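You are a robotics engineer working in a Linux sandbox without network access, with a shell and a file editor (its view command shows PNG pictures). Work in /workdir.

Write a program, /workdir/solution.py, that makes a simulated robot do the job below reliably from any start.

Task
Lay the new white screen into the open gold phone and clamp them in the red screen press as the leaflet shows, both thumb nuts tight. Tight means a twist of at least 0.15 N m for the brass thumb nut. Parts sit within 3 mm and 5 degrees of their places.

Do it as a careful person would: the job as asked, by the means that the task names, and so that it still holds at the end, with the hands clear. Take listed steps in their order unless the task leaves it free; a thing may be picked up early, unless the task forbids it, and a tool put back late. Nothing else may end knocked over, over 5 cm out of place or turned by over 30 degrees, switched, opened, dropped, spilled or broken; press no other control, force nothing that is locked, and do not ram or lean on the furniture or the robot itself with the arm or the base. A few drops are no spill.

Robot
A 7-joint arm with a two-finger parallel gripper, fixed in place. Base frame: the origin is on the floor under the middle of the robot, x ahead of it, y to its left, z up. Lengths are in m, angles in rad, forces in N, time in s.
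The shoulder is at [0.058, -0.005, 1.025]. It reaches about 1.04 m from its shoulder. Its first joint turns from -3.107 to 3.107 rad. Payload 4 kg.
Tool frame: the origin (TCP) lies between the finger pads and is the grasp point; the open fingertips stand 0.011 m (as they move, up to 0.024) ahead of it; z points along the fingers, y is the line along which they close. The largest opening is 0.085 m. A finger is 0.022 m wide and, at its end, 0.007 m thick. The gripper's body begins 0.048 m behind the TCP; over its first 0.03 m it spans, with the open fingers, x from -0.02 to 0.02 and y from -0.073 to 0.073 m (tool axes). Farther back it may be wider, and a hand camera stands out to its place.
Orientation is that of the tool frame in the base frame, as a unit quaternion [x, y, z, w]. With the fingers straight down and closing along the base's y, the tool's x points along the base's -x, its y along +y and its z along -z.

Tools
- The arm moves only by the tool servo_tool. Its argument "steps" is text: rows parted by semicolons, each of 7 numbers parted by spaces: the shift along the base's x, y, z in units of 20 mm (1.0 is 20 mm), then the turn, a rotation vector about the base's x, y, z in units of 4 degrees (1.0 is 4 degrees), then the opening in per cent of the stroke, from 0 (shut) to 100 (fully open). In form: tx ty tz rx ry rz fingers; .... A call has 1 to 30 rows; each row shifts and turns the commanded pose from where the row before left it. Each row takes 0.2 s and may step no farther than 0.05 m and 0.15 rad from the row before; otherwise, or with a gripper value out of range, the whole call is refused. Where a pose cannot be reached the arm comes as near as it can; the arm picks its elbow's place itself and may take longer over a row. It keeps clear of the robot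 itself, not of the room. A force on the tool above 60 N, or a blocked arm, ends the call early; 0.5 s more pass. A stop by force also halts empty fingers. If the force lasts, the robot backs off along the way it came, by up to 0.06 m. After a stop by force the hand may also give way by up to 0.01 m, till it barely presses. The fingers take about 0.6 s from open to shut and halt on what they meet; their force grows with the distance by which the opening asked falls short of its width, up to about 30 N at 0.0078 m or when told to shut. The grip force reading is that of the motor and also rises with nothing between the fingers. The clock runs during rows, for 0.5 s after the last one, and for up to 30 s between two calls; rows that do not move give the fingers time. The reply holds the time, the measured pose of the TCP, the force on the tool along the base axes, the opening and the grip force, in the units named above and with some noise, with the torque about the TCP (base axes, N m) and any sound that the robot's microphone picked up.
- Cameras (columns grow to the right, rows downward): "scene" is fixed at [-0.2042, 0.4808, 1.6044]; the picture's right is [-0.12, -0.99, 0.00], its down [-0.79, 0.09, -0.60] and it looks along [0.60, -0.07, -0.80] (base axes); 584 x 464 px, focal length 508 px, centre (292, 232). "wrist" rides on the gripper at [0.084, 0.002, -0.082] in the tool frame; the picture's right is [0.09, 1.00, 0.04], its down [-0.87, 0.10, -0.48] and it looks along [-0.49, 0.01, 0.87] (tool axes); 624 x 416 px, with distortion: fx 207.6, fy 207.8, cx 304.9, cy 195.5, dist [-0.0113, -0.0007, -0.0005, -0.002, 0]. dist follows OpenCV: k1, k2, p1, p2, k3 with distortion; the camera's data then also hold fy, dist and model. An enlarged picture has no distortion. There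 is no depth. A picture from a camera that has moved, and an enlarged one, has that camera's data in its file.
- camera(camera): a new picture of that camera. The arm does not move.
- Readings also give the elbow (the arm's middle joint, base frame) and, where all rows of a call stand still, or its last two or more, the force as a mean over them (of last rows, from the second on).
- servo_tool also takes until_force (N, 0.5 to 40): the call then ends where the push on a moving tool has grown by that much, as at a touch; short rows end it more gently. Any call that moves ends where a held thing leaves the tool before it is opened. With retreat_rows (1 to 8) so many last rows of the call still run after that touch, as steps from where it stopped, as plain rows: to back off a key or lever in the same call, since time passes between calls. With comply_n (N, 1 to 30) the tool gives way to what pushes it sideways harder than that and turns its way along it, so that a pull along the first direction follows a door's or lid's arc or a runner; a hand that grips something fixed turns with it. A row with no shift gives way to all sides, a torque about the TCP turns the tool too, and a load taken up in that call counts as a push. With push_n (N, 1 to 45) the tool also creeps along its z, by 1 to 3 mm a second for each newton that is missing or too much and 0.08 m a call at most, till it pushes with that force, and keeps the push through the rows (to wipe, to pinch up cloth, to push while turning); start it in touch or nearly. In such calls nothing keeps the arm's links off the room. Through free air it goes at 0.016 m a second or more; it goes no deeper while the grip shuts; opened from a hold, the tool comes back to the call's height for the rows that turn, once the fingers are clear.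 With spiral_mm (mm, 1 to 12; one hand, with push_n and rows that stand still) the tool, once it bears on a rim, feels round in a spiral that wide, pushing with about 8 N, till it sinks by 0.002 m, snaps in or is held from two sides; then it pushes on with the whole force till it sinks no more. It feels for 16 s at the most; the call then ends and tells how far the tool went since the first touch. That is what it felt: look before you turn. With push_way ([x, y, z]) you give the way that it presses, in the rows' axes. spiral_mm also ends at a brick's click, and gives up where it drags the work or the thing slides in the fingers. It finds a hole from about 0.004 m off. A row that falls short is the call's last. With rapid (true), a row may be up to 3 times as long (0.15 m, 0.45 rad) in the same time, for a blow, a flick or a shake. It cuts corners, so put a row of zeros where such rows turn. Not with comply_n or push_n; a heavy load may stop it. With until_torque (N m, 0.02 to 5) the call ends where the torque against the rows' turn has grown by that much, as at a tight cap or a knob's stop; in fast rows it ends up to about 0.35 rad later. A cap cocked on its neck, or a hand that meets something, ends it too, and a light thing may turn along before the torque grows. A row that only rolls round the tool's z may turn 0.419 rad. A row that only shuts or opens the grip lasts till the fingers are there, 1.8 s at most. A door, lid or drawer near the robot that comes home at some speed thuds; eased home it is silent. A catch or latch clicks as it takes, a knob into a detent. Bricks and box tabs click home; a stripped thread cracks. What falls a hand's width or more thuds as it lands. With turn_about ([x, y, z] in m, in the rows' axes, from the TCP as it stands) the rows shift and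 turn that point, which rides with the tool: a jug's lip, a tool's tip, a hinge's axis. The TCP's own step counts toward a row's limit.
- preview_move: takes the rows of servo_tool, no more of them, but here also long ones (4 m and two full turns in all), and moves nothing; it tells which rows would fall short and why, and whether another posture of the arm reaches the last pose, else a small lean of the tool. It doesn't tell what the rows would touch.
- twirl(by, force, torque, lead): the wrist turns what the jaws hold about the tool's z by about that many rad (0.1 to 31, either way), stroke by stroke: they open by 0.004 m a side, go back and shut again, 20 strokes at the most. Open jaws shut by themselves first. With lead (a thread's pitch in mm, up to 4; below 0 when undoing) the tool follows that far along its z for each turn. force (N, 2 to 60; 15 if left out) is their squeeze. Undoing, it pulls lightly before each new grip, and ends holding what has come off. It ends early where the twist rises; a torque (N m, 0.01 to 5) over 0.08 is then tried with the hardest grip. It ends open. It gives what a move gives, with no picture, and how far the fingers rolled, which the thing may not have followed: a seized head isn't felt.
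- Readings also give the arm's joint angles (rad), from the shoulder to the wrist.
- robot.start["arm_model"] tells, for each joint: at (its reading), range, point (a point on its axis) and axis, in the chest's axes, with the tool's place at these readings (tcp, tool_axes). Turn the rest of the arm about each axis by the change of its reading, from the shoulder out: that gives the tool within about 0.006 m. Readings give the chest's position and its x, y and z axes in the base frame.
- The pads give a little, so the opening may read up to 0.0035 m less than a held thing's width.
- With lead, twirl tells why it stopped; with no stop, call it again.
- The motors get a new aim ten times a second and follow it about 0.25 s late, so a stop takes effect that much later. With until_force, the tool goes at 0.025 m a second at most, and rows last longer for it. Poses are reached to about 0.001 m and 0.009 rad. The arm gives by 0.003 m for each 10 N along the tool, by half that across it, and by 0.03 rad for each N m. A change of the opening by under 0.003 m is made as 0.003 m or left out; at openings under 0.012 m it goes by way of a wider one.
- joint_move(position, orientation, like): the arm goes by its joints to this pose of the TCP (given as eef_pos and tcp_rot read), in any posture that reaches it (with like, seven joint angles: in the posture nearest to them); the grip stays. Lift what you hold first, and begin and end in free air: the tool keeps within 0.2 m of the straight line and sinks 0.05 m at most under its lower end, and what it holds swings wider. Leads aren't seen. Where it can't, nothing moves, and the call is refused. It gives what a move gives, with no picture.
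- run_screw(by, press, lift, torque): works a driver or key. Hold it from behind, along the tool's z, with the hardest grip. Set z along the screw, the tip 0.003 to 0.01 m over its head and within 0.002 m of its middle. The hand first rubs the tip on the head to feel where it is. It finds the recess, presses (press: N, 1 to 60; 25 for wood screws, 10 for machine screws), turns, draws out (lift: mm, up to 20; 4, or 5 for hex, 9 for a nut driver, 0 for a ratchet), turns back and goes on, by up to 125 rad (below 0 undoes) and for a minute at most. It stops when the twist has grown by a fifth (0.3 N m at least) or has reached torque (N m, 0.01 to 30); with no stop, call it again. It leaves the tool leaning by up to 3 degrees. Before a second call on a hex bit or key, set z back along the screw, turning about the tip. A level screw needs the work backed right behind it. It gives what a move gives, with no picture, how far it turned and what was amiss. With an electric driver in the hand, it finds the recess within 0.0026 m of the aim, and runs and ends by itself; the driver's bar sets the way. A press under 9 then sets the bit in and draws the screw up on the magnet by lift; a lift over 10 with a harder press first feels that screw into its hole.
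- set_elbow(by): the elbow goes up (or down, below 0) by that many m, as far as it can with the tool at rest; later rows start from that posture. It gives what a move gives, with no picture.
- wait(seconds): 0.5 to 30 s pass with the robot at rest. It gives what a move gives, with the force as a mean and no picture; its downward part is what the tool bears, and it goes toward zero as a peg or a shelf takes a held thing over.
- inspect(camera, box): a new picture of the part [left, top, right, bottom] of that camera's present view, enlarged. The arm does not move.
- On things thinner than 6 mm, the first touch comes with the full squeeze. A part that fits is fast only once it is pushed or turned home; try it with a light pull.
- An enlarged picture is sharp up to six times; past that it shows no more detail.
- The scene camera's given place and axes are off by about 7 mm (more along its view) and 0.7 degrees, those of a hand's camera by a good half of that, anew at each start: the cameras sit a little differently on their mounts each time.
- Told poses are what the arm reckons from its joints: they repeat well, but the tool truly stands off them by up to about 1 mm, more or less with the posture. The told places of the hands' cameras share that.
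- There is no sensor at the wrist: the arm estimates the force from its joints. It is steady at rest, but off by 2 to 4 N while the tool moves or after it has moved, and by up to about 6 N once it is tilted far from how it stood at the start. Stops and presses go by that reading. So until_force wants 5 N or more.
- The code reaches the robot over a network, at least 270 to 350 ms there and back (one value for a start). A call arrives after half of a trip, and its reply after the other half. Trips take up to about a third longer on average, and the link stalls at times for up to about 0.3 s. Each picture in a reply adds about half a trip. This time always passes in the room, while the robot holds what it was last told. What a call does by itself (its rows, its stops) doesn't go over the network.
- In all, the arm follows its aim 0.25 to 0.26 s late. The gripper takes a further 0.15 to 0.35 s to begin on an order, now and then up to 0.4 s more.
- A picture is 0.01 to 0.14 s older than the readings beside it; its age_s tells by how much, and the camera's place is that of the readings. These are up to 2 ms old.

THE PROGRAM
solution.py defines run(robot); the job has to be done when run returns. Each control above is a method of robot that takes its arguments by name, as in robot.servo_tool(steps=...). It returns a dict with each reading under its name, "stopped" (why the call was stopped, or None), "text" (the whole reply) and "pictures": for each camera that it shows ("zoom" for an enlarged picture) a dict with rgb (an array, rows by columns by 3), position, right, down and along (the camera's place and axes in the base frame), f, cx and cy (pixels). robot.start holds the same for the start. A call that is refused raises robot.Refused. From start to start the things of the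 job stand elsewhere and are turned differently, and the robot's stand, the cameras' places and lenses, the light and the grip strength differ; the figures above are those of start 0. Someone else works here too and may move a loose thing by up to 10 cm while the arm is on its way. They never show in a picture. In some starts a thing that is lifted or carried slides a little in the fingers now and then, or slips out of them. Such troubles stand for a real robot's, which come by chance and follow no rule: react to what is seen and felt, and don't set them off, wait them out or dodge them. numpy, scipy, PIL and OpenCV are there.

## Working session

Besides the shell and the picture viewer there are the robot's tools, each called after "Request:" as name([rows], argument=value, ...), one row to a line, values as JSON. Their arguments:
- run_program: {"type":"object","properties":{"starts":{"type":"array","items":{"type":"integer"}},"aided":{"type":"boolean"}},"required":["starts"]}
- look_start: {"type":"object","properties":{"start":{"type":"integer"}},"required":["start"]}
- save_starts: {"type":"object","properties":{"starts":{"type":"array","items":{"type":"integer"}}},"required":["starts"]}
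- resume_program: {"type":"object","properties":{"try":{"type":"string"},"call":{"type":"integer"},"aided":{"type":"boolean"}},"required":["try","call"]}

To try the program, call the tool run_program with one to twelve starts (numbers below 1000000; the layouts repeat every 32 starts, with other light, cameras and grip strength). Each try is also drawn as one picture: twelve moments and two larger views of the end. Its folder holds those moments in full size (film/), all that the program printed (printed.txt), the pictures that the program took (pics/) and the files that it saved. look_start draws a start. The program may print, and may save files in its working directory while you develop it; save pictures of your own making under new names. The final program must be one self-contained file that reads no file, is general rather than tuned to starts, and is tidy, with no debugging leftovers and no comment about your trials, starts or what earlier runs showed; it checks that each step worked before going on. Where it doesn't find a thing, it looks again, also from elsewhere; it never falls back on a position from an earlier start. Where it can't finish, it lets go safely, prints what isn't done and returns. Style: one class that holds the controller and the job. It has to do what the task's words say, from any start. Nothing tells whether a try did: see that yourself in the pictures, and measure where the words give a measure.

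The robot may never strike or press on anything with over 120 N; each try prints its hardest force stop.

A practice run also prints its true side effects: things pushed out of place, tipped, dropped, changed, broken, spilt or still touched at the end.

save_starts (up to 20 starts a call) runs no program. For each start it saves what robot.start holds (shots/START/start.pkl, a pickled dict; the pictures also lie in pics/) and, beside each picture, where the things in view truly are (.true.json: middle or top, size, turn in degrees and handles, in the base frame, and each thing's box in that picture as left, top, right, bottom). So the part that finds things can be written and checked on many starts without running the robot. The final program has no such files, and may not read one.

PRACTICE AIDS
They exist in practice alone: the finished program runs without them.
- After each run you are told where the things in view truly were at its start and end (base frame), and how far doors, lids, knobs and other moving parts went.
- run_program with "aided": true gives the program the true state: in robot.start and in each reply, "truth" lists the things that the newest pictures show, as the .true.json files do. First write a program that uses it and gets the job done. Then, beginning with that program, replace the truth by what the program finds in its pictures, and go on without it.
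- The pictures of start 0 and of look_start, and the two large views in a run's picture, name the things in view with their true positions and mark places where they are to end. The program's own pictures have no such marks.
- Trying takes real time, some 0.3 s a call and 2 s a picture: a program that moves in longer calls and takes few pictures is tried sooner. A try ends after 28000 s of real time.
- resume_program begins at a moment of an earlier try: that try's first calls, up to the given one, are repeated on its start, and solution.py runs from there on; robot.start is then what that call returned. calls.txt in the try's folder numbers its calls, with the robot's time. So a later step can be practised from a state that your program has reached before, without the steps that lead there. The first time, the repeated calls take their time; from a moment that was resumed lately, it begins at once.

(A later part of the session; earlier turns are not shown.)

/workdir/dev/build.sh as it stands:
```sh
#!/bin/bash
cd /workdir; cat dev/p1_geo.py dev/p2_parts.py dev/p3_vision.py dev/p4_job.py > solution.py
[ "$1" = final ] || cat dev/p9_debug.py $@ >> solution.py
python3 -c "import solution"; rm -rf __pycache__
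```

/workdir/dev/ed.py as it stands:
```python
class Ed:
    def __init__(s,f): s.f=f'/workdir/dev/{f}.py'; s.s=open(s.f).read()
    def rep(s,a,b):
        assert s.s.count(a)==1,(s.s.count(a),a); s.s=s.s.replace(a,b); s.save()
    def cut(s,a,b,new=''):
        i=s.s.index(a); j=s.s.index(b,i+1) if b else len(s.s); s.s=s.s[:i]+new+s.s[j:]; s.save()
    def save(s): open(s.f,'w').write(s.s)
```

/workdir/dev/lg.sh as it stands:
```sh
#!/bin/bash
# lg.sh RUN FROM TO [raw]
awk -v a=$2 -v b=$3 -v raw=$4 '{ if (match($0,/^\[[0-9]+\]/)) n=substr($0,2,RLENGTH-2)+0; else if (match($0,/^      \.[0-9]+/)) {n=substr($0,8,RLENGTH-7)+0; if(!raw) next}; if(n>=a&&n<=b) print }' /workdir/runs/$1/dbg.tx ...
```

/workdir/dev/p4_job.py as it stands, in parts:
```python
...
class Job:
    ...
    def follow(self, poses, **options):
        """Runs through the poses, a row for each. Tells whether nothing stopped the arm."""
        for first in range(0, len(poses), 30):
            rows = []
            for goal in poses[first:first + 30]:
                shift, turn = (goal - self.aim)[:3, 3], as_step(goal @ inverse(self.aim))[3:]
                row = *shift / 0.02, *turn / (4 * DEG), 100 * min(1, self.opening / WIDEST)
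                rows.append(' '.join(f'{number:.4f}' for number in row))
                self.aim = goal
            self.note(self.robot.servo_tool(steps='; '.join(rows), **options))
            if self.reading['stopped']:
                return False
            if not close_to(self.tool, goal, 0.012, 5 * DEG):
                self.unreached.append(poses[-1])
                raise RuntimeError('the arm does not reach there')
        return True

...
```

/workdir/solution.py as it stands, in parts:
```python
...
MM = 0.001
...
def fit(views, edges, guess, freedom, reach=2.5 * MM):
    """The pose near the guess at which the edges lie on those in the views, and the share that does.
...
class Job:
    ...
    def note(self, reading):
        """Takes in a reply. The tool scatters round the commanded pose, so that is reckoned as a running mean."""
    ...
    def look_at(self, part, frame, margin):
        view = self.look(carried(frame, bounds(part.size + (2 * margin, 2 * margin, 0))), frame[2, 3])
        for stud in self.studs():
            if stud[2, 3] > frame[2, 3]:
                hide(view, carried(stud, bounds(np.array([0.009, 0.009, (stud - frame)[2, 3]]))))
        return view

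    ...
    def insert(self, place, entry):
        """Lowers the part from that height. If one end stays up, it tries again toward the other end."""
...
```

Request:
resume_program(try="042_start73", call=356, aided=true)

```text
start 73: the program ran to its end; ended at 1199 s after 74 calls; force stops 0; side effects: none; picture: runs/046_start73/film.png
truly, at the start (base frame, m): green silicone mould middle [0.233, 0.488, 0.783], turned 51.0 degrees; open gold phone middle [0.564, 0.219, 0.782], turned 78.0 degrees; new white screen middle [0.094, 0.6, 0.78], turned 38.0 degrees; blue foam pad middle [0.176, 0.555, 0.783], turned -124.0 degrees; silver pressure plate middle [0.481, 0.286, 0.781], turned 66.0 degrees; yellow cross bar middle [0.319, 0.342, 0.783], turned -39.0 degrees; white washer middle [0.623, 0.218, 0.781], turned 135.0 degrees; white washer middle [0.655, 0.192, 0.781], turned -29.0 degrees; brass thumb nut middle [0.707, 0.212, 0.777], turned -157.0 degrees; brass thumb nut middle [0.262, 0.322, 0.774], turned -99.0 degrees
truly, at the end (base frame, m): green silicone mould middle [0.375, 0.41, 0.792], turned 141.0 degrees; open gold phone middle [0.375, 0.41, 0.797], turned -40.0 degrees; blue foam pad middle [0.375, 0.41, 0.806], turned -39.0 degrees; silver pressure plate middle [0.374, 0.41, 0.813], turned 141.0 degrees; yellow cross bar middle [0.374, 0.41, 0.821], turned -39.0 degrees; white washer middle [0.623, 0.218, 0.781], turned 135.0 degrees; white washer middle [0.655, 0.192, 0.781], turned -29.0 degrees; brass thumb nut middle [0.706, 0.213, 0.777], turned -164.0 degrees; brass thumb nut middle [0.262, 0.322, 0.774], turned -99.0 degrees; red screen press middle [0.375, 0.41, 0.811], turned -39.0 degrees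; leaflet middle [0.449, 0.556, 0.899], turned -39.0 degrees; long black board middle [0.356, 0.388, 0.772], turned -39.0 degrees; screen cloth middle [0.708, 0.388, 0.767], its own corners [[0.601, 0.375, 0.767], [0.718, 0.285, 0.767], [0.811, 0.398, 0.767], [0.695, 0.489, 0.767]], 100% lying open; white phone middle [0.207, 0.742, 0.77], turned 51.0 degrees; tester contact lid middle [0.513, 0.792, 0.846], turned to -0.0 degrees (shut 0.0, open 105.0); battery tester middle [0.502, 0.779, 0.808], turned -39.0 degrees
truly, parts that move: warming plate switch turns from -14 (shut) to 14 (open) degrees: -14 at the start, -14 to -14 on the way, -14 at the end; warming plate dial turns from 0 (shut) to 180 (open) degrees: 142.3 at the start, 142.3 to 142.3 on the way, 142.3 at the end; tester contact lid turns from 0 (shut) to 105 (open) degrees: -0 at the start, -0 to -0 on the way, -0 at the end
Done: all parts are in the press and both nuts are tight.
```

```bash
cd /workdir; dev/lg.sh 046_start73 356 900 | grep -v '^ ' | head -70
```

```text
[356] -- lay_next bar
[362] survey ('bar', 0) 
[370] survey ('bar', 1) 
[373] measure bar [ -0.8 -76.4 3. -15.3 1.9 -0.2] q0.79
[375] measure bar [ -1.8 -75.1 2.6 -29.8 1.5 179.9] q0.98
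[377] measure bar [ -1.3 -75.6 -0.2 -30. 0.2 180. ] q1.00
[377] -- lay_next plate
[379] measure plate [ 0.4 0.3 30.5 -0.2 -0. -179.8] q1.00
[381] measure plate [ 0.2 0. 30.7 -0.2 -0. -179.8] q1.00
[381] -- lay_next bar
[383] measure bar [ -1.3 -75.7 -0.1 -30. 0.2 -180. ] q1.00
[385] measure bar [ -1.3 -75.7 -0.4 -29.9 0.1 -180. ] q1.00
[385] -- work_free 
[392] measure_held bar [-0.1 -1.9 9.3 28.5 -0.4 -0. ] q0.73 w26.4/25.6
[395] measure_held bar [ 0.1 -2.1 9.5 28.6 -0.2 0.1] q0.98 w26.4/25.6
[398] feel [ 0.2 -87.1 2.8 -0.2 0.3 179.7] True [0.5, -1.6, -1.1]
[403] > | None
[405] measure bar [ -0.1 -86.1 1. 0. 0.2 179.8] q1.00
[407] measure bar [ -0.2 -86.2 0.8 -0.1 0.1 179.8] q1.00
[413] measure_held bar [ 0.2 -0.1 6.5 -0. 0.2 -0. ] q0.99 w25.5/25.6
[415] measure plate [ 0. 0.1 31.2 1.7 0.7 -179.5] q0.98
[417] measure_held bar [ 0. -0.2 6. 0.1 0.5 -0.1] q0.87 w25.5/25.6
[421] feel [ -0.1 0.2 65.9 0.2 0. 179.9] False [-0.9, -0.4, -1.0]
[422] measure_held bar [ 0.2 0.2 5.8 -0.1 0.4 0. ] q0.89 w25.5/25.6
[423] feel [ -0.2 -0.1 37.6 0.3 -0. -180. ] False [0.2, -2.7, 3.3]
[426] measure bar [ -0.3 0.2 38.4 -0.6 -0.4 -180. ] q0.94
[429] END 1197.9 cpu 165
```

```bash
cd /workdir; python3 - <<'E'
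import sys; sys.path.insert(0,'dev')
from ed import Ed
e=Ed('p4_job')
e.rep('''            self.note(self.robot.joint_move(position=goal[:3, 3].tolist(), like=[float(azimuth), 0.3, 0, 1.3, 0, 1.5, 0],
''','''            plain = [float(azimuth), 0.3, 0, 1.3, 0, 1.5, 0]
            self.note(self.robot.joint_move(position=goal[:3, 3].tolist(), like=plain,
''')
e.rep('''        dip = np.arccos(np.clip((span ** 2 + self.forearm ** 2 - self.upper_arm ** 2) / (2 * span * self.forearm), -1, 1))
''','''        dip = np.arccos(min(1, (span ** 2 + self.forearm ** 2 - self.upper_arm ** 2) / (2 * span * self.forearm)))
''')
e.rep('''            share = min(fit([view], part.outline[part.outline[:, axis] != 0], frame, [MM] * 6, MM)[1] for axis in (3, 4))
''','''            share = min(fit([view], sides, frame, [MM] * 6, MM)[1] for sides in ends_and_rails)
''')
e.rep('''        view = self.look_at(part, self.press, 0.008)
''','''        view = self.look_at(part, self.press, 0.008)
        ends_and_rails = [part.outline[part.outline[:, axis] != 0] for axis in (3, 4)]
''')
E
dev/build.sh final; awk 'length>120{print FILENAME": "FNR": "length}' solution.py; dev/build.sh
```

```text
(no output)
```

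Request:
run_program(starts=[100,101,102,103,104,105,106,107,108,109,110,111])

```text
start 100: the program ran to its end; ended at 1176 s after 347 calls; force stops 0; side effects: none; picture: runs/047_start100/film.png
truly, at the start (base frame, m): green silicone mould middle [0.359, 0.429, 0.787], turned 47.0 degrees; open gold phone middle [0.647, 0.153, 0.785], turned 53.0 degrees; new white screen middle [0.228, 0.554, 0.783], turned -109.0 degrees; blue foam pad middle [0.595, 0.198, 0.786], turned -126.0 degrees; silver pressure plate middle [0.296, 0.489, 0.785], turned -142.0 degrees; yellow cross bar middle [0.453, 0.265, 0.786], turned -30.0 degrees; white washer middle [0.724, 0.138, 0.785], turned 120.0 degrees; white washer middle [0.757, 0.107, 0.785], turned -55.0 degrees; brass thumb nut middle [0.674, 0.012, 0.779], turned -52.0 degrees; brass thumb nut middle [0.783, 0.192, 0.776], turned -85.0 degrees
truly, at the end (base frame, m): green silicone mould middle [0.494, 0.342, 0.793], turned -44.0 degrees; open gold phone middle [0.494, 0.342, 0.797], turned -44.0 degrees; new white screen middle [0.494, 0.342, 0.8], turned -44.0 degrees; blue foam pad middle [0.494, 0.341, 0.805], turned 137.0 degrees; silver pressure plate middle [0.494, 0.341, 0.812], turned 136.0 degrees; yellow cross bar middle [0.493, 0.342, 0.818], turned -44.0 degrees; white washer middle [0.437, 0.395, 0.824], turned 121.0 degrees; brass thumb nut middle [0.437, 0.396, 0.833], turned 77.0 degrees; brass thumb nut middle [0.55, 0.288, 0.834], turned 133.0 degrees; leaflet middle [0.578, 0.483, 0.902], turned -43.0 degrees; red screen press middle [0.494, 0.342, 0.81], turned -44.0 degrees; long black board middle [0.474, 0.321, 0.776], turned -43.0 degrees;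 white phone middle [0.349, 0.685, 0.773], turned 47.0 degrees; UV lamp start key middle [0.8, 0.449, 0.848], slid to -0.0 (shut 0.0, open 0.001); tester contact lid middle [0.657, 0.714, 0.847], turned to -0.0 degrees (shut 0.0, open 105.0); battery tester middle [0.646, 0.702, 0.81], turned -43.0 degrees
truly, parts that move: UV lamp start key slides from 0 (shut) to 1 (open) mm: -0 at the start, -0 to -0 on the way, -0 at the end; UV lamp drawer slides from 0 (shut) to 158 (open) mm: 0 at the start, 0 to 0 on the way, 0 at the end; ultrasonic bath start key slides from 0 (shut) to 1 (open) mm: -0 at the start, -0 to -0 on the way, -0 at the end; warming plate dial turns from 0 (shut) to 180 (open) degrees: 86.1 at the start, 86.1 to 86.1 on the way, 86.1 at the end; tester contact lid turns from 0 (shut) to 105 (open) degrees: -0 at the start, -0 to -0 on the way, -0 at the end
Trouble in laying the right thumb nut: the arm does not reach there.
Done: all parts are in the press and both nuts are tight.

start 101: the program ran to its end; ended at 1109 s after 391 calls; force stops 0; side effects: none; picture: runs/047_start101/film.png
truly, at the start (base frame, m): green silicone mould middle [0.285, 0.524, 0.775], turned 40.0 degrees; open gold phone middle [0.485, 0.283, 0.773], turned -140.0 degrees; new white screen middle [0.172, 0.656, 0.771], turned -153.0 degrees; blue foam pad middle [0.542, 0.233, 0.774], turned -142.0 degrees; silver pressure plate middle [0.23, 0.592, 0.773], turned -146.0 degrees; yellow cross bar middle [0.341, 0.367, 0.774], turned -50.0 degrees; white washer middle [0.609, 0.193, 0.772], turned -46.0 degrees; white washer middle [0.636, 0.157, 0.772], turned -75.0 degrees; brass thumb nut middle [0.432, 0.181, 0.765],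 turned 59.0 degrees; brass thumb nut middle [0.645, 0.237, 0.765], turned -24.0 degrees; water bottle cap middle [0.784, 0.191, 0.925], turned -83.0 degrees; water bottle middle [0.784, 0.191, 0.843], turned -83.0 degrees; screen cloth middle [0.731, 0.337, 0.758], its own corners [[0.624, 0.345, 0.758], [0.721, 0.234, 0.758], [0.834, 0.328, 0.758], [0.737, 0.439, 0.758]], 100% lying open; red screen press middle [0.407, 0.422, 0.803], turned -50.0 degrees; long black board middle [0.385, 0.403, 0.763], turned -50.0 degrees
truly, at the end (base frame, m): green silicone mould middle [0.408, 0.422, 0.783], turned 130.0 degrees; open gold phone middle [0.408, 0.421, 0.788], turned -51.0 degrees; blue foam pad middle [0.408, 0.422, 0.797], turned -50.0 degrees; silver pressure plate middle [0.407, 0.423, 0.805], turned -50.0 degrees; yellow cross bar middle [0.408, 0.422, 0.812], turned -50.0 degrees; white washer middle [0.351, 0.489, 0.819], turned -37.0 degrees; white washer middle [0.463, 0.352, 0.82], turned -66.0 degrees; brass thumb nut middle [0.464, 0.353, 0.83], turned 97.0 degrees; brass thumb nut middle [0.35, 0.49, 0.829], turned 159.0 degrees; leaflet middle [0.509, 0.552, 0.89], turned -50.0 degrees; red screen press middle [0.407, 0.422, 0.803], turned -50.0 degrees; long black board middle [0.385, 0.403, 0.763], turned -50.0 degrees; white phone middle [0.306, 0.78, 0.761], turned 40.0 degrees; warming plate switch middle [0.45, 0.831, 0.794], turned to -14.0 degrees (shut -14.0, open 14.0); warming plate dial middle [0.411, 0.868, 0.794], turned to 14.3 degrees (shut 0.0, open 180.0); tester contact lid middle [0.634, 0.788, 0.831], turned to -0.0 degrees (shut 0.0, open 105.0)
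truly, parts that move: UV lamp start key slides from 0 (shut) to 1 (open) mm: -0 at the start, -0 to -0 on the way, -0 at the end; ultrasonic bath start key slides from 0 (shut) to 1 (open) mm: -0 at the start, -0 to -0 on the way, -0 at the end; ultrasonic bath lid turns from 0 (shut) to 105 (open) degrees: -0 at the start, -0 to -0 on the way, -0 at the end; warming plate dial turns from 0 (shut) to 180 (open) degrees: 14.3 at the start, 14.3 to 14.3 on the way, 14.3 at the end; warming plate switch turns from -14 (shut) to 14 (open) degrees: -14 at the start, -14 to -14 on the way, -14 at the end; tester contact lid turns from 0 (shut) to 105 (open) degrees: -0 at the start, -0 to -0 on the way, -0 at the end
Trouble in laying the foam pad: it does not lie true.
Trouble in laying the foam pad: it does not lie true.
Trouble in laying the foam pad: it does not lie true.
Done: all parts are in the press and both nuts are tight.

start 102: the program ran to its end; ended at 1355 s after 406 calls; force stops 0; side effects: none; picture: runs/047_start102/film.png
truly, at the start (base frame, m): green silicone mould middle [0.469, 0.418, 0.775], turned 39.0 degrees; open gold phone middle [0.698, 0.098, 0.774], turned 41.0 degrees; new white screen middle [0.364, 0.548, 0.772], turned -132.0 degrees; blue foam pad middle [0.649, 0.176, 0.775], turned -149.0 degrees; silver pressure plate middle [0.412, 0.487, 0.774], turned -130.0 degrees; yellow cross bar middle [0.521, 0.263, 0.775], turned -58.0 degrees; white washer middle [0.782, 0.095, 0.773], turned 103.0 degrees; white washer middle [0.812, 0.057, 0.773], turned 147.0 degrees; brass thumb nut middle [0.614, 0.076, 0.765], turned -133.0 degrees; brass thumb nut middle [0.827, 0.002, 0.765], turned 18.0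 degrees; long black board middle [0.566, 0.3, 0.764], turned -51.0 degrees; red screen press middle [0.588, 0.318, 0.802], turned -51.0 degrees
truly, at the end (base frame, m): green silicone mould middle [0.588, 0.318, 0.783], turned -51.0 degrees; open gold phone middle [0.588, 0.318, 0.788], turned -51.0 degrees; blue foam pad middle [0.588, 0.318, 0.796], turned 129.0 degrees; silver pressure plate middle [0.587, 0.318, 0.804], turned -51.0 degrees; yellow cross bar middle [0.588, 0.318, 0.811], turned -51.0 degrees; white washer middle [0.641, 0.252, 0.817], turned 114.0 degrees; white washer middle [0.534, 0.383, 0.818], turned 157.0 degrees; brass thumb nut middle [0.642, 0.251, 0.827], turned 25.0 degrees; brass thumb nut middle [0.534, 0.384, 0.827], turned -139.0 degrees; leaflet middle [0.69, 0.447, 0.89], turned -51.0 degrees; red screen press middle [0.588, 0.318, 0.802], turned -51.0 degrees; long black board middle [0.566, 0.3, 0.764], turned -51.0 degrees; white phone middle [0.49, 0.677, 0.761], turned 39.0 degrees; warming plate switch middle [0.634, 0.716, 0.798], turned to -14.0 degrees (shut -14.0, open 14.0); tester contact lid middle [0.798, 0.663, 0.828], turned to -0.0 degrees (shut 0.0, open 105.0); battery tester middle [0.786, 0.654, 0.795], turned -51.0 degrees
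truly, parts that move: warming plate switch turns from -14 (shut) to 14 (open) degrees: -14 at the start, -14 to -14 on the way, -14 at the end; ultrasonic bath start key slides from 0 (shut) to 1 (open) mm: -0 at the start, -0 to -0 on the way, -0 at the end; ultrasonic bath lid turns from 0 (shut) to 105 (open) degrees: -0 at the start, -0 to -0 on the way, -0 at the end; UV lamp start key slides from 0 (shut) to 1 (open) mm: -0 at the start, -0 to -0 on the way, -0 at the end; warming plate dial turns from 0 (shut) to 180 (open) degrees: 168.7 at the start, 168.7 to 168.7 on the way, 168.7 at the end; tester contact lid turns from 0 (shut) to 105 (open) degrees: -0 at the start, -0 to -0 on the way, -0 at the end
Trouble in laying the pressure plate: it slipped from the fingers.
Done: all parts are in the press and both nuts are tight.

start 103: the program ran to its end; ended at 1429 s after 417 calls; force stops 0; side effects: none; picture: runs/047_start103/film.png
truly, at the start (base frame, m): green silicone mould middle [0.293, 0.518, 0.783], turned 43.0 degrees; open gold phone middle [0.57, 0.226, 0.782], turned -158.0 degrees; new white screen middle [0.177, 0.645, 0.78], turned -128.0 degrees; blue foam pad middle [0.508, 0.303, 0.782], turned 32.0 degrees; silver pressure plate middle [0.233, 0.58, 0.782], turned -135.0 degrees; yellow cross bar middle [0.361, 0.364, 0.782], turned -47.0 degrees; white washer middle [0.644, 0.203, 0.781], turned 107.0 degrees; white washer middle [0.671, 0.17, 0.781], turned -37.0 degrees; brass thumb nut middle [0.605, 0.102, 0.779], turned 118.0 degrees; brass thumb nut middle [0.757, 0.185, 0.773], turned 89.0 degrees
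truly, at the end (base frame, m): green silicone mould middle [0.423, 0.422, 0.79], turned 133.0 degrees; open gold phone middle [0.423, 0.422, 0.794], turned -47.0 degrees; blue foam pad middle [0.423, 0.422, 0.802], turned -47.0 degrees; silver pressure plate middle [0.423, 0.422, 0.809], turned -47.0 degrees; yellow cross bar middle [0.422, 0.421, 0.816], turned -47.0 degrees; white washer middle [0.476, 0.364, 0.822], turned -25.0 degrees; brass thumb nut middle [0.477, 0.364, 0.832], turned 68.0 degrees; brass thumb nut middle [0.368, 0.48, 0.831], turned -101.0 degrees; red screen press middle [0.423, 0.422, 0.808], turned -47.0 degrees; long black board middle [0.402, 0.402, 0.772], turned -47.0 degrees; leaflet middle [0.516, 0.558, 0.899], turned -47.0 degrees; UV lamp start key middle [0.761, 0.501, 0.842], slid to -0.0 (shut 0.0, open 0.001); screen cloth middle [0.752, 0.357, 0.767], its own corners [[0.644, 0.359, 0.767], [0.748, 0.254, 0.767], [0.855, 0.355, 0.767], [0.751, 0.46, 0.767]], 100% lying open; water bottle cap middle [0.857, 0.274, 0.933], turned -67.0 degrees; UV lamp drawer middle [0.757, 0.596, 0.784], slid to 0.0 (shut 0.0, open 0.154); water bottle middle [0.857, 0.274, 0.852], turned -67.0 degrees
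truly, parts that move: UV lamp start key slides from 0 (shut) to 1 (open) mm: -0 at the start, -0 to -0 on the way, -0 at the end; UV lamp drawer slides from 0 (shut) to 154 (open) mm: 0 at the start, 0 to 0 on the way, 0 at the end; ultrasonic bath start key slides from 0 (shut) to 1 (open) mm: -0 at the start, -0 to -0 on the way, -0 at the end; warming plate dial turns from 0 (shut) to 180 (open) degrees: 85.7 at the start, 85.7 to 85.7 on the way, 85.7 at the end; ultrasonic bath lid turns from 0 (shut) to 105 (open) degrees: -0 at the start, -0 to -0 on the way, -0 at the end
Done: all parts are in the press and both nuts are tight.

start 104: the program ran to its end; ended at 1228 s after 371 calls; force stops 0; side effects: none; picture: runs/047_start104/film.png
truly, at the start (base frame, m): green silicone mould middle [0.322, 0.542, 0.781], turned 51.0 degrees; open gold phone middle [0.625, 0.296, 0.78], turned -140.0 degrees; new white screen middle [0.189, 0.655, 0.778], turned 52.0 degrees; blue foam pad middle [0.235, 0.583, 0.78], turned 64.0 degrees; silver pressure plate middle [0.56, 0.346, 0.779], turned 33.0 degrees; yellow cross bar middle [0.404, 0.401, 0.78], turned -39.0 degrees; white washer middle [0.696, 0.285, 0.779], turned -49.0 degrees; white washer middle [0.729, 0.26, 0.779], turned 156.0 degrees; brass thumb nut middle [0.82, 0.237, 0.771], turned 19.0 degrees; brass thumb nut middle [0.508, 0.251, 0.771], turned 151.0 degrees; long black board middle [0.44, 0.446, 0.77], turned -39.0 degrees; red screen press middle [0.458, 0.468, 0.805], turned -39.0 degrees; leaflet middle [0.533, 0.615, 0.897], turned -39.0 degrees
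truly, at the end (base frame, m): green silicone mould middle [0.458, 0.468, 0.788], turned -39.0 degrees; open gold phone middle [0.458, 0.468, 0.792], turned -40.0 degrees; blue foam pad middle [0.458, 0.467, 0.8], turned 141.0 degrees; silver pressure plate middle [0.459, 0.468, 0.807], turned -40.0 degrees; yellow cross bar middle [0.458, 0.468, 0.813], turned -39.0 degrees; white washer middle [0.397, 0.517, 0.82], turned -43.0 degrees; white washer middle [0.519, 0.418, 0.82], turned 178.0 degrees; brass thumb nut middle [0.398, 0.518, 0.829], turned 71.0 degrees; brass thumb nut middle [0.519, 0.418, 0.829], turned -134.0 degrees; red screen press middle [0.458, 0.468, 0.805], turned -39.0 degrees; long black board middle [0.44, 0.446, 0.77], turned -39.0 degrees; leaflet middle [0.533, 0.615, 0.897], turned -39.0 degrees; screen cloth middle [0.793, 0.446, 0.765], its own corners [[0.686, 0.434, 0.765], [0.802, 0.343, 0.765], [0.895, 0.457, 0.765], [0.779, 0.548, 0.765]], 100% lying open; water bottle cap middle [0.879, 0.359, 0.931], turned -73.0 degrees; water bottle middle [0.879, 0.359, 0.85], turned -73.0 degrees
truly, parts that move: ultrasonic bath lid turns from 0 (shut) to 105 (open) degrees: -0 at the start, -0 to -0 on the way, -0 at the end; UV lamp start key slides from 0 (shut) to 1 (open) mm: -0 at the start, -0 to -0 on the way, -0 at the end; ultrasonic bath start key slides from 0 (shut) to 1 (open) mm: -0 at the start, -0 to -0 on the way, -0 at the end; warming plate dial turns from 0 (shut) to 180 (open) degrees: 137 at the start, 137 to 137 on the way, 137 at the end; warming plate switch turns from -14 (shut) to 14 (open) degrees: -14 at the start, -14 to -14 on the way, -14 at the end
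Trouble in laying the foam pad: it slipped from the fingers.
Done: all parts are in the press and both nuts are tight.

start 105: the program ran to its end; ended at 1090 s after 353 calls; force stops 0; side effects: none; picture: runs/047_start105/film.png
truly, at the start (base frame, m): green silicone mould middle [0.233, 0.488, 0.783], turned 51.0 degrees; open gold phone middle [0.564, 0.219, 0.782], turned 78.0 degrees; new white screen middle [0.094, 0.6, 0.78], turned 38.0 degrees; blue foam pad middle [0.176, 0.555, 0.783], turned -124.0 degrees; silver pressure plate middle [0.481, 0.286, 0.781], turned 66.0 degrees; yellow cross bar middle [0.319, 0.342, 0.783], turned -39.0 degrees; white washer middle [0.623, 0.218, 0.781], turned 135.0 degrees; white washer middle [0.655, 0.192, 0.781], turned -29.0 degrees; brass thumb nut middle [0.707, 0.212, 0.777], turned -157.0 degrees; brass thumb nut middle [0.262, 0.322, 0.774], turned -99.0 degrees; red screen press middle [0.374, 0.41, 0.811], turned -39.0 degrees; long black board middle [0.356, 0.387, 0.772], turned -39.0 degrees; leaflet middle [0.449, 0.556, 0.899], turned -39.0 degrees
truly, at the end (base frame, m): green silicone mould middle [0.375, 0.41, 0.792], turned 140.0 degrees; open gold phone middle [0.374, 0.41, 0.797], turned -40.0 degrees; blue foam pad middle [0.374, 0.409, 0.806], turned -40.0 degrees; silver pressure plate middle [0.374, 0.41, 0.813], turned 140.0 degrees; yellow cross bar middle [0.374, 0.41, 0.821], turned -40.0 degrees; white washer middle [0.306, 0.465, 0.827], turned 153.0 degrees; white washer middle [0.441, 0.354, 0.828], turned -9.0 degrees; brass thumb nut middle [0.442, 0.354, 0.838], turned 36.0 degrees; brass thumb nut middle [0.307, 0.466, 0.837], turned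 -178.0 degrees; leaflet middle [0.449, 0.556, 0.899], turned -39.0 degrees; red screen press middle [0.374, 0.41, 0.811], turned -39.0 degrees; long black board middle [0.356, 0.388, 0.772], turned -39.0 degrees; white phone middle [0.207, 0.742, 0.77], turned 51.0 degrees; tester contact lid middle [0.513, 0.792, 0.846], turned to -0.0 degrees (shut 0.0, open 105.0); battery tester middle [0.502, 0.779, 0.808], turned -39.0 degrees; UV lamp start key middle [0.718, 0.55, 0.842], slid to -0.0 (shut 0.0, open 0.001)
truly, parts that move: UV lamp start key slides from 0 (shut) to 1 (open) mm: -0 at the start, -0 to -0 on the way, -0 at the end; ultrasonic bath start key slides from 0 (shut) to 1 (open) mm: -0 at the start, -0 to -0 on the way, -0 at the end; warming plate dial turns from 0 (shut) to 180 (open) degrees: 142.3 at the start, 142.3 to 142.3 on the way, 142.3 at the end; UV lamp drawer slides from 0 (shut) to 153 (open) mm: 0 at the start, 0 to 0 on the way, 0 at the end; tester contact lid turns from 0 (shut) to 105 (open) degrees: -0 at the start, -0 to -0 on the way, -0 at the end
Trouble in laying the foam pad: it does not lie true.
Done: all parts are in the press and both nuts are tight.

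start 106: the program ran to its end; ended at 1121 s after 473 calls; force stops 0; side effects: none; picture: runs/047_start106/film.png
truly, at the start (base frame, m): green silicone mould middle [0.27, 0.479, 0.781], turned 50.0 degrees; open gold phone middle [0.509, 0.279, 0.779], turned 62.0 degrees; new white screen middle [0.14, 0.594, 0.777], turned -153.0 degrees; blue foam pad middle [0.185, 0.515, 0.78], turned 39.0 degrees; silver pressure plate middle [0.578, 0.224, 0.779], turned -128.0 degrees; yellow cross bar middle [0.352, 0.334, 0.78], turned -40.0 degrees; white washer middle [0.648, 0.21, 0.778], turned -49.0 degrees; white washer middle [0.682, 0.182, 0.778], turned 137.0 degrees; brass thumb nut middle [0.579, 0.097, 0.771], turned 80.0 degrees; brass thumb nut middle [0.74, 0.243, 0.771], turned -136.0 degrees
truly, at the end (base frame, m): green silicone mould middle [0.425, 0.383, 0.787], turned -43.0 degrees; open gold phone middle [0.425, 0.383, 0.792], turned -43.0 degrees; blue foam pad middle [0.426, 0.381, 0.8], turned -44.0 degrees; silver pressure plate middle [0.426, 0.381, 0.806], turned -44.0 degrees; yellow cross bar middle [0.426, 0.383, 0.813], turned -43.0 degrees; white washer middle [0.369, 0.437, 0.819], turned -49.0 degrees; white washer middle [0.482, 0.33, 0.819], turned 151.0 degrees; brass thumb nut middle [0.576, 0.1, 0.771], turned 64.0 degrees; brass thumb nut middle [0.368, 0.436, 0.836], turned -142.0 degrees
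truly, parts that move: UV lamp drawer slides from 0 (shut) to 159 (open) mm: 0 at the start, 0 to 0 on the way, 0 at the end; ultrasonic bath lid turns from 0 (shut) to 105 (open) degrees: -0 at the start, -0 to -0 on the way, -0 at the end; UV lamp start key slides from 0 (shut) to 1 (open) mm: -0 at the start, -0 to -0 on the way, -0 at the end; ultrasonic bath start key slides from 0 (shut) to 1 (open) mm: -0 at the start, -0 to -0 on the way, -0 at the end; warming plate dial turns from 0 (shut) to 180 (open) degrees: 168.5 at the start, 168.5 to 168.5 on the way, 168.5 at the end; warming plate switch turns from -14 (shut) to 14 (open) degrees: -14 at the start, -14 to -14 on the way, -14 at the end
Trouble in laying the right thumb nut: the arm does not reach there.
Trouble in laying the right thumb nut: the press has been moved.
Trouble in measuring the screen press: the press is nowhere to be seen.
Trouble in measuring the screen press: the press is nowhere to be seen.
Trouble in measuring the screen press: the press is nowhere to be seen.
Trouble in measuring the screen press: the press is nowhere to be seen.
Trouble in measuring the screen press: the press is nowhere to be seen.
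Trouble in measuring the screen press: the press is nowhere to be seen.
Trouble in measuring the screen press: the press is nowhere to be seen.
Trouble in measuring the screen press: the press is nowhere to be seen.
Trouble in measuring the screen press: the press is nowhere to be seen.
Trouble in measuring the screen press: the press is nowhere to be seen.
Trouble in measuring the screen press: the press is nowhere to be seen.
Trouble in measuring the screen press: the press is nowhere to be seen.
Not done: measuring the screen press, laying the right thumb nut, tightening the thumb nuts.

start 107: the program ran to its end; ended at 1069 s after 346 calls; force stops 0; side effects: none; picture: runs/047_start107/film.png
truly, at the start (base frame, m): green silicone mould middle [0.35, 0.557, 0.781], turned 46.0 degrees; open gold phone middle [0.29, 0.615, 0.779], turned -134.0 degrees; new white screen middle [0.227, 0.671, 0.777], turned -121.0 degrees; blue foam pad middle [0.559, 0.342, 0.78], turned 48.0 degrees; silver pressure plate middle [0.62, 0.293, 0.779], turned -140.0 degrees; yellow cross bar middle [0.417, 0.412, 0.78], turned -44.0 degrees; white washer middle [0.694, 0.28, 0.778], turned -58.0 degrees; white washer middle [0.726, 0.254, 0.778], turned -37.0 degrees; brass thumb nut middle [0.821, 0.221, 0.77], turned 63.0 degrees; brass thumb nut middle [0.498, 0.264, 0.77], turned 83.0 degrees; long black board middle [0.457, 0.454, 0.769], turned -44.0 degrees; red screen press middle [0.478, 0.475, 0.808], turned -44.0 degrees
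truly, at the end (base frame, m): green silicone mould middle [0.478, 0.475, 0.789], turned 136.0 degrees; open gold phone middle [0.478, 0.475, 0.793], turned -44.0 degrees; blue foam pad middle [0.478, 0.475, 0.802], turned 136.0 degrees; silver pressure plate middle [0.479, 0.474, 0.809], turned 136.0 degrees; yellow cross bar middle [0.478, 0.474, 0.817], turned -44.0 degrees; white washer middle [0.416, 0.534, 0.823], turned -43.0 degrees; white washer middle [0.539, 0.415, 0.823], turned -22.0 degrees; brass thumb nut middle [0.416, 0.534, 0.833], turned -178.0 degrees; brass thumb nut middle [0.539, 0.416, 0.833], turned 110.0 degrees; red screen press middle [0.478, 0.475, 0.808], turned -44.0 degrees; long black board middle [0.457, 0.454, 0.769], turned -44.0 degrees; leaflet middle [0.564, 0.615, 0.896], turned -44.0 degrees; screen cloth middle [0.808, 0.425, 0.764], its own corners [[0.701, 0.422, 0.764], [0.809, 0.322, 0.764], [0.912, 0.428, 0.764], [0.803, 0.528, 0.764]], 100% lying open; water bottle cap middle [0.928, 0.36, 0.93], turned -40.0 degrees; water bottle middle [0.928, 0.36, 0.849], turned -40.0 degrees
truly, parts that move: warming plate switch turns from -14 (shut) to 14 (open) degrees: -14 at the start, -14 to -14 on the way, -14 at the end; ultrasonic bath start key slides from 0 (shut) to 1 (open) mm: -0 at the start, -0 to -0 on the way, -0 at the end; UV lamp start key slides from 0 (shut) to 1 (open) mm: -0 at the start, -0 to -0 on the way, -0 at the end; warming plate dial turns from 0 (shut) to 180 (open) degrees: 19.4 at the start, 19.4 to 19.4 on the way, 19.4 at the end
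Trouble in laying the silicone mould: it does not lie true.
Done: all parts are in the press and both nuts are tight.

start 108: the program ran to its end; ended at 1127 s after 352 calls; force stops 0; side effects: none; picture: runs/047_start108/film.png
truly, at the start (base frame, m): green silicone mould middle [0.297, 0.638, 0.788], turned 47.0 degrees; open gold phone middle [0.52, 0.411, 0.786], turned -129.0 degrees; new white screen middle [0.169, 0.754, 0.784], turned -139.0 degrees; blue foam pad middle [0.235, 0.708, 0.787], turned 37.0 degrees; silver pressure plate middle [0.589, 0.365, 0.786], turned -136.0 degrees; yellow cross bar middle [0.37, 0.489, 0.787], turned -43.0 degrees; white washer middle [0.656, 0.35, 0.785], turned -53.0 degrees; white washer middle [0.689, 0.322, 0.785], turned 137.0 degrees; brass thumb nut middle [0.572, 0.272, 0.783], turned -46.0 degrees; brass thumb nut middle [0.676, 0.189, 0.777], turned 6.0 degrees
truly, at the end (base frame, m): green silicone mould middle [0.431, 0.553, 0.795], turned 137.0 degrees; open gold phone middle [0.431, 0.553, 0.8], turned -43.0 degrees; blue foam pad middle [0.431, 0.554, 0.809], turned 137.0 degrees; silver pressure plate middle [0.431, 0.553, 0.816], turned -44.0 degrees; yellow cross bar middle [0.43, 0.552, 0.823], turned -43.0 degrees; white washer middle [0.368, 0.61, 0.83], turned -52.0 degrees; white washer middle [0.492, 0.494, 0.83], turned 161.0 degrees; brass thumb nut middle [0.492, 0.494, 0.84], turned 37.0 degrees; brass thumb nut middle [0.368, 0.611, 0.84], turned 82.0 degrees; red screen press middle [0.43, 0.553, 0.814], turned -43.0 degrees; long black board middle [0.41, 0.531, 0.776], turned -43.0 degrees; leaflet middle [0.515, 0.693, 0.902], turned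 -43.0 degrees; UV lamp start key middle [0.753, 0.646, 0.849], slid to -0.0 (shut 0.0, open 0.001); screen cloth middle [0.762, 0.507, 0.771], its own corners [[0.654, 0.502, 0.771], [0.764, 0.404, 0.771], [0.865, 0.511, 0.771], [0.755, 0.609, 0.771]], 100% lying open; water bottle cap middle [0.843, 0.377, 0.937], turned -74.0 degrees; water bottle middle [0.843, 0.377, 0.856], turned -74.0 degrees
truly, parts that move: UV lamp start key slides from 0 (shut) to 1 (open) mm: -0 at the start, -0 to -0 on the way, -0 at the end; UV lamp drawer slides from 0 (shut) to 160 (open) mm: 0 at the start, 0 to 0 on the way, 0 at the end; ultrasonic bath lid turns from 0 (shut) to 105 (open) degrees: -0 at the start, -0 to -0 on the way, -0 at the end; ultrasonic bath start key slides from 0 (shut) to 1 (open) mm: -0 at the start, -0 to -0 on the way, -0 at the end; warming plate switch turns from -14 (shut) to 14 (open) degrees: -14 at the start, -14 to -14 on the way, -14 at the end; warming plate dial turns from 0 (shut) to 180 (open) degrees: 97.3 at the start, 97.3 to 97.3 on the way, 97.3 at the end
Done: all parts are in the press and both nuts are tight.

start 109: the program ran to its end; ended at 2061 s after 558 calls; force stops 0; side effects: none; picture: runs/047_start109/film.png
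truly, at the start (base frame, m): green silicone mould middle [0.387, 0.486, 0.772], turned 39.0 degrees; open gold phone middle [0.628, 0.193, 0.77], turned 62.0 degrees; new white screen middle [0.286, 0.615, 0.768], turned -145.0 degrees; blue foam pad middle [0.562, 0.262, 0.771], turned 31.0 degrees; silver pressure plate middle [0.33, 0.551, 0.77], turned -154.0 degrees; yellow cross bar middle [0.426, 0.341, 0.771], turned 140.0 degrees; white washer middle [0.693, 0.165, 0.769], turned -49.0 degrees; white washer middle [0.718, 0.131, 0.769], turned 120.0 degrees; brass thumb nut middle [0.697, -0.002, 0.761], turned 141.0 degrees; brass thumb nut middle [0.824, 0.139, 0.761], turned -90.0 degrees; red screen press middle [0.503, 0.387, 0.794], turned -51.0 degrees; long black board middle [0.481, 0.37, 0.761], turned -51.0 degrees; leaflet middle [0.607, 0.516, 0.887], turned -51.0 degrees
truly, at the end (base frame, m): green silicone mould middle [0.503, 0.387, 0.778], turned 127.0 degrees; open gold phone middle [0.502, 0.387, 0.782], turned -53.0 degrees; blue foam pad middle [0.502, 0.388, 0.789], turned -53.0 degrees; silver pressure plate middle [0.502, 0.387, 0.796], turned 127.0 degrees; yellow cross bar middle [0.502, 0.387, 0.802], turned 127.0 degrees; white washer middle [0.455, 0.447, 0.808], turned -51.0 degrees; white washer middle [0.548, 0.327, 0.809], turned 135.0 degrees; brass thumb nut middle [0.549, 0.327, 0.817], turned -39.0 degrees; brass thumb nut middle [0.456, 0.448, 0.817], turned 3.0 degrees; leaflet middle [0.607, 0.516, 0.887], turned -51.0 degrees; red screen press middle [0.502, 0.387, 0.794], turned -52.0 degrees; long black board middle [0.481, 0.37, 0.761], turned -51.0 degrees; white phone middle [0.408, 0.747, 0.758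], turned 39.0 degrees; tester contact lid middle [0.723, 0.737, 0.834], turned to -0.0 degrees (shut 0.0, open 105.0); battery tester middle [0.71, 0.726, 0.796], turned -52.0 degrees
truly, parts that move: ultrasonic bath start key slides from 0 (shut) to 1 (open) mm: -0 at the start, -0 to -0 on the way, -0 at the end; UV lamp start key slides from 0 (shut) to 1 (open) mm: -0 at the start, -0 to -0 on the way, -0 at the end; tester contact lid turns from 0 (shut) to 105 (open) degrees: -0 at the start, -0 to -0 on the way, -0 at the end; ultrasonic bath lid turns from 0 (shut) to 105 (open) degrees: -0 at the start, -0 to -0 on the way, -0 at the end
Trouble in tightening the thumb nuts: they do not come tight.
Trouble in tightening the thumb nuts: they do not come tight.
Done: all parts are in the press and both nuts are tight.

start 110: the program ran to its end; ended at 1249 s after 375 calls; force stops 0; side effects: none; picture: runs/047_start110/film.png
truly, at the start (base frame, m): green silicone mould middle [0.603, 0.262, 0.786], turned 6.0 degrees; open gold phone middle [0.632, -0.059, 0.785], turned -176.0 degrees; new white screen middle [0.579, 0.436, 0.782], turned 173.0 degrees; blue foam pad middle [0.662, -0.14, 0.785], turned -177.0 degrees; silver pressure plate middle [0.596, 0.349, 0.784], turned -177.0 degrees; yellow cross bar middle [0.564, 0.099, 0.785], turned -84.0 degrees; white washer middle [0.693, -0.198, 0.783], turned 101.0 degrees; white washer middle [0.698, -0.238, 0.783], turned 112.0 degrees; brass thumb nut middle [0.789, -0.279, 0.775], turned -35.0 degrees; brass thumb nut middle [0.59, -0.211, 0.781], turned 25.0 degrees
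truly, at the end (base frame, m): green silicone mould middle [0.649, 0.108, 0.794], turned 96.0 degrees; open gold phone middle [0.649, 0.108, 0.798], turned -83.0 degrees; blue foam pad middle [0.649, 0.108, 0.807], turned -83.0 degrees; silver pressure plate middle [0.65, 0.108, 0.815], turned -84.0 degrees; yellow cross bar middle [0.649, 0.108, 0.822], turned -83.0 degrees; white washer middle [0.657, 0.023, 0.829], turned 105.0 degrees; white washer middle [0.638, 0.193, 0.829], turned 119.0 degrees; brass thumb nut middle [0.639, 0.194, 0.838], turned -75.0 degrees; brass thumb nut middle [0.658, 0.023, 0.839], turned -22.0 degrees; leaflet middle [0.805, 0.161, 0.901], turned -84.0 degrees; red screen press middle [0.649, 0.108, 0.813], turned -84.0 degrees; long black board middle [0.62, 0.105, 0.774], turned -84.0 degrees; white phone middle [0.761, 0.463, 0.772], turned 6.0 degrees; warming plate switch middle [0.908, 0.425, 0.805], turned to -14.0 degrees (shut -14.0, open 14.0); tester contact lid middle [1.015, 0.286, 0.848], turned to -0.0 degrees (shut 0.0, open 105.0); battery tester middle [0.998, 0.284, 0.81], turned -84.0 degrees
truly, parts that move: UV lamp drawer slides from 0 (shut) to 154 (open) mm: 0 at the start, 0 to 0 on the way, 0 at the end; ultrasonic bath start key slides from 0 (shut) to 1 (open) mm: -0 at the start, -0 to -0 on the way, -0 at the end; ultrasonic bath lid turns from 0 (shut) to 105 (open) degrees: -0 at the start, -0 to -0 on the way, -0 at the end; UV lamp start key slides from 0 (shut) to 1 (open) mm: -0 at the start, -0 to -0 on the way, -0 at the end; warming plate switch turns from -14 (shut) to 14 (open) degrees: -14 at the start, -14 to -14 on the way, -14 at the end; warming plate dial turns from 0 (shut) to 180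 (open) degrees: 132.4 at the start, 132.4 to 132.4 on the way, 132.4 at the end; tester contact lid turns from 0 (shut) to 105 (open) degrees: -0 at the start, -0 to -0 on the way, -0 at the end
Trouble in laying the new screen: it does not lie true.
Done: all parts are in the press and both nuts are tight.

start 111: the program ran to its end; ended at 1781 s after 495 calls; force stops 0; side effects: none; picture: runs/047_start111/film.png
truly, at the start (base frame, m): green silicone mould middle [0.304, 0.568, 0.779], turned 42.0 degrees; open gold phone middle [0.514, 0.335, 0.777], turned 46.0 degrees; new white screen middle [0.184, 0.699, 0.775], turned -147.0 degrees; blue foam pad middle [0.569, 0.248, 0.778], turned -140.0 degrees; silver pressure plate middle [0.242, 0.638, 0.777], turned 50.0 degrees; yellow cross bar middle [0.367, 0.413, 0.778], turned -48.0 degrees; white washer middle [0.644, 0.246, 0.776], turned 152.0 degrees; white washer middle [0.673, 0.212, 0.776], turned -46.0 degrees; brass thumb nut middle [0.419, 0.289, 0.768], turned -24.0 degrees; brass thumb nut middle [0.623, 0.139, 0.774], turned -62.0 degrees; long black board middle [0.409, 0.45, 0.767], turned -48.0 degrees
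truly, at the end (base frame, m): green silicone mould middle [0.429, 0.469, 0.785], turned 131.0 degrees; open gold phone middle [0.429, 0.469, 0.789], turned -49.0 degrees; blue foam pad middle [0.429, 0.469, 0.797], turned -49.0 degrees; silver pressure plate middle [0.429, 0.469, 0.803], turned 132.0 degrees; yellow cross bar middle [0.43, 0.469, 0.81], turned -49.0 degrees; white washer middle [0.48, 0.411, 0.816], turned 177.0 degrees; white washer middle [0.377, 0.527, 0.816], turned -5.0 degrees; brass thumb nut middle [0.378, 0.527, 0.825], turned 113.0 degrees; brass thumb nut middle [0.481, 0.411, 0.825], turned -161.0 degrees; leaflet middle [0.527, 0.603, 0.894], turned -48.0 degrees; red screen press middle [0.43, 0.469, 0.802], turned -48.0 degrees; long black board middle [0.409, 0.45, 0.767], turned -48.0 degrees; white phone middle [0.316, 0.824, 0.765], turned 42.0 degrees; tester contact lid middle [0.624, 0.825, 0.834], turned to -0.0 degrees (shut 0.0, open 105.0); battery tester middle [0.613, 0.815, 0.8], turned -48.0 degrees; UV lamp start key middle [0.781, 0.562, 0.842], slid to -0.0 (shut 0.0, open 0.001)
truly, parts that move: UV lamp start key slides from 0 (shut) to 1 (open) mm: -0 at the start, -0 to -0 on the way, -0 at the end; ultrasonic bath start key slides from 0 (shut) to 1 (open) mm: -0 at the start, -0 to -0 on the way, -0 at the end; ultrasonic bath lid turns from 0 (shut) to 105 (open) degrees: -0 at the start, -0 to -0 on the way, -0 at the end; warming plate dial turns from 0 (shut) to 180 (open) degrees: 127.7 at the start, 127.7 to 127.7 on the way, 127.7 at the end; tester contact lid turns from 0 (shut) to 105 (open) degrees: -0 at the start, -0 to -0 on the way, -0 at the end
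Trouble in laying the right washer: it slipped from the fingers.
Trouble in laying the right washer: the fingers missed it.
Trouble in laying the right washer: it does not lie true.
Trouble in tightening the thumb nuts: it turns too hard, or the strokes slip, at about 0.17 N m.
Done: all parts are in the press and both nuts are tight.
```

```bash
cd /workdir; grep -n "FAIL" runs/047_start106/dbg.txt | head -4; n=$(grep -m1 FAIL runs/047_start106/dbg.txt | sed 's/\[\([0-9]*\)\].*/\1/'); awk -v a=$((n-14)) -v b=$((n+32)) '{ if (match($0,/^\[[0-9]+\]/)) n=substr($0,2,RLENGTH-2)+0; else if (match($0,/^      \.[0-9]+/)) n=substr($0,8,RLENGTH-7)+0; if(n>=a&&n<=b) print }' runs/047_start106/dbg.txt | sed -e 's/servo_tool//; s/ M\[[^]]*\]//; s/ F\[[^]]*\]//; s/  */ /g' | cut -c1-190; grep measure_press runs/047_start106/dbg.txt | head -1
```

```text
318:[284] FAIL feel the arm does not reach there
345:[308] FAIL check_press the press has been moved
359:[327] FAIL measure_press the press is nowhere to be seen
366:[340] FAIL measure_press the press is nowhere to be seen
 .270 t714.2 p[578.8 95.2 807. ] w32.1 g0.1 j7 [0.419, 0.785, 0.429, 1.573, -0.44, 0.857, 0.265]
 .271 {'until_force': 6.0} t716.3 p[578.6 95.8 795.8] w32.1 g0.0 j7 [0.426, 0.806, 0.442, 1.581, -0.469, 0.84, 0.288]
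 .272 t717.9 p[578.6 95.8 795.8] w25.9 g0.2 j7 [0.428, 0.806, 0.442, 1.581, -0.469, 0.838, 0.288]
 .273 t719.6 p[578.6 95.8 795.8] w25.7 g25.5 j7 [0.428, 0.806, 0.442, 1.581, -0.469, 0.838, 0.288]
 .274 t721.7 p[578.7 95.8 814.2] w25.7 g25.4 j7 [0.435, 0.777, 0.454, 1.567, -0.45, 0.878, 0.272]
[275] measure_held nut [ -0.1 0. 5.7 0.1 0.5 120.1] q1.00 w25.7/25.5
 .276 t728.3 p[467. 349.9 887.4] w25.7 g25.2 j7 [0.969, 0.696, 0.449, 1.433, -0.314, 1.075, -0.124]
[277] measure_held nut [ -0.1 -0. 6.1 0.6 0.3 119.7] q1.00 w25.7/25.5
 .278 t730.8 p[466.9 350. 887. ] w25.7 g25.1 j7 [0.97, 0.702, 0.449, 1.426, -0.307, 1.084, -0.122]
[279] check_press [-0. 0.5 0. ] d0.5 [0.75, 0.99] 
 .280 t733.5 p[467.9 350. 874.6] w25.7 g25.4 j7 [0.967, 0.717, 0.44, 1.438, -0.314, 1.056, -0.117]
 .281 {'until_force': 6.0} t735.6 p[467.6 350.6 863.9] w25.7 g24.8 j7 [0.974, 0.735, 0.454, 1.45, -0.335, 1.035, -0.101]
[281] feel [ 77.3 0.3 63. -0.1 -0.1 -180. ] False [1.5, -0.9, 0.2]
[282] measure_held nut [ -0.1 0.1 6.1 0.3 0.5 149.7] q1.00 w25.7/25.5
 .283 {'until_force': 6.0} t737.8 p[467.6 350. 860.7] w24.3 g29.8 j7 [1.002, 0.745, 0.508, 1.461, -0.386, 1.031, -0.328]
 .284 {'until_force': 6.0} t739.1 p[467.6 350. 860.7] w24.3 g29.5 j7 [1.002, 0.745, 0.508, 1.461, -0.386, 1.031, -0.326]
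[284] FAIL feel the arm does not reach there
[284] -- let_go 
 .285 t741.2 p[466.2 350.5 864.7] w24.3 g28.9 j7 [1.005, 0.74, 0.508, 1.456, -0.38, 1.044, -0.333]
 .286 t747.3 p[588.1 93.8 818.6] w25.1 g29.0 j7 [0.208, 1.038, 0.33, 1.011, -0.426, 1.527, 0.471]
[287] measure_held nut [ -0.8 -0.3 7.5 7. 0. 142.6] q1.00 w25.1/25.5
 .288 t750.0 p[586.3 96.1 814. ] w25.1 g30.0 j7 [0.274, 1.012, 0.337, 1.059, -0.344, 1.452, 0.548]
[289] measure_held nut [ -1.2 -0.3 7.3 7.1 -0.1 142.4] q1.00 w25.1/25.5
 .290 t752.4 p[586.3 96. 814. ] w25.1 g29.6 j7 [0.274, 1.012, 0.337, 1.059, -0.344, 1.452, 0.548]
 .291 {'until_force': 6.0} t755.6 p[585.9 97. 796.8] w25.1 g29.9 j7 [0.272, 1.035, 0.33, 1.07, -0.347, 1.421, 0.55]
 .292 {'until_force': 6.0} t757.2 p[585.9 96.9 796.6] w25.1 g30.2 j7 [0.272, 1.035, 0.328, 1.072, -0.346, 1.419, 0.55]
[292] feel [ 326.7 -120.6 -1.9 -7.5 22.9 -150.4] True [-0.4, 1.8, -0.2]
 .293 t758.7 p[585.9 96.9 796.7] w37.3 g0.0 j7 [0.272, 1.035, 0.328, 1.072, -0.346, 1.419, 0.55]
 .294 t761.0 p[594.3 94.9 820.8] w37.3 g0.1 j7 [0.262, 1.023, 0.33, 1.011, -0.337, 1.489, 0.538]
[294] -- lay_next nut
 .295 t764.8 p[587.2 88.4 857.1] w49.1 g0.1 j7 [0.382, 0.764, 0.487, 1.433, -0.476, 1.101, 0.03]
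[296] measure nut [ 322.1 -121.6 -4.3 2. 0.6 60. ] q1.00
 .297 t769.9 p[574.6 97.6 818.7] w49.1 g0.0 j7 [0.309, 0.742, 0.237, 1.566, -0.258, 0.85, 0.902]
[298] measure nut [ 321.8 -122. -5. 1.7 -0.1 149.7] q0.97
 .299 t773.5 p[574.5 98.4 806. ] w32.1 g0.2 j7 [0.318, 0.759, 0.237, 1.581, -0.257, 0.81, 0.895]
 .300 {'until_force': 6.0} t775.5 p[574.1 98.4 795. ] w32.1 g0.1 j7 [0.314, 0.777, 0.23, 1.588, -0.26, 0.785, 0.899]
 .301 t777.2 p[574.2 98.5 795.4] w26.5 g0.6 j7 [0.314, 0.777, 0.23, 1.588, -0.26, 0.785, 0.899]
 .302 t778.8 p[574.3 98.5 795.5] w26.5 g27.3 j7 [0.314, 0.777, 0.23, 1.588, -0.26, 0.785, 0.899]
 .303 t780.9 p[574.4 98. 813.6] w26.5 g26.3 j7 [0.316, 0.747, 0.236, 1.574, -0.248, 0.827, 0.89]
[304] measure_held nut [ 0.4 0.3 5.8 -0.2 -0.2 59.6] q0.98 w26.5/25.5
 .305 t787.4 p[468.3 348.8 887.3] w26.5 g26.8 j7 [0.878, 0.684, 0.302, 1.422, -0.22, 1.066, 0.335]
[306] measure_held nut [ 0.1 0.3 6.2 -0.5 -0.1 59.5] q0.98 w26.5/25.5
 .307 t789.9 p[468.3 349.5 886.8] w26.5 g26.8 j7 [0.871, 0.689, 0.297, 1.414, -0.223, 1.077, 0.346]
[308] FAIL check_press the press has been moved
[308] -- let_go 
 .309 t792.5 p[468.5 349.4 896.8] w26.5 g26.7 j7 [0.871, 0.679, 0.298, 1.398, -0.218, 1.101, 0.342]
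 .310 t798.5 p[586.4 92.8 814.2] w26.5 g26.5 j7 [0.201, 1.056, 0.328, 0.993, -0.429, 1.545, 0.473]
[311] measure_held nut [ 0.3 0.1 6. -0.6 0.5 55.4] q1.00 w26.5/25.5
 .312 t800.9 p[586.5 93.2 814.7] w26.5 g26.5 j7 [0.195, 1.044, 0.311, 1.012, -0.421, 1.524, 0.539]
 .313 {'until_force': 6.0} t804.1 p[586.5 93.1 797.9] w26.5 g26.5 j7 [0.192, 1.065, 0.305, 1.021, -0.422, 1.492, 0.545]
 .314 {'until_force': 6.0} t805.7 p[586.5 93.2 797.4] w26.5 g26.3 j7 [0.192, 1.065, 0.304, 1.023, -0.421, 1.491, 0.545]
[314] feel [ 327.4 -120.6 -2.1 -7.8 22.4 119.5] True [1.4, 1.6, -0.8]
 .315 t807.4 p[586.5 93.2 797.7] w37.5 g0.0 j7 [0.192, 1.065, 0.304, 1.023, -0.421, 1.491, 0.545]
 .316 t809.7 p[595.5 89.2 820.8] w37.5 g0.0 j7 [0.178, 1.058, 0.304, 0.955, -0.412, 1.56, 0.529]
[25] measure_press [array([419.2, 224.3])] [ 1.  -4.3 -4.1 -0.2  0.  -0.1] [408.6 400.2 783. ] -40.34 0.8994
```

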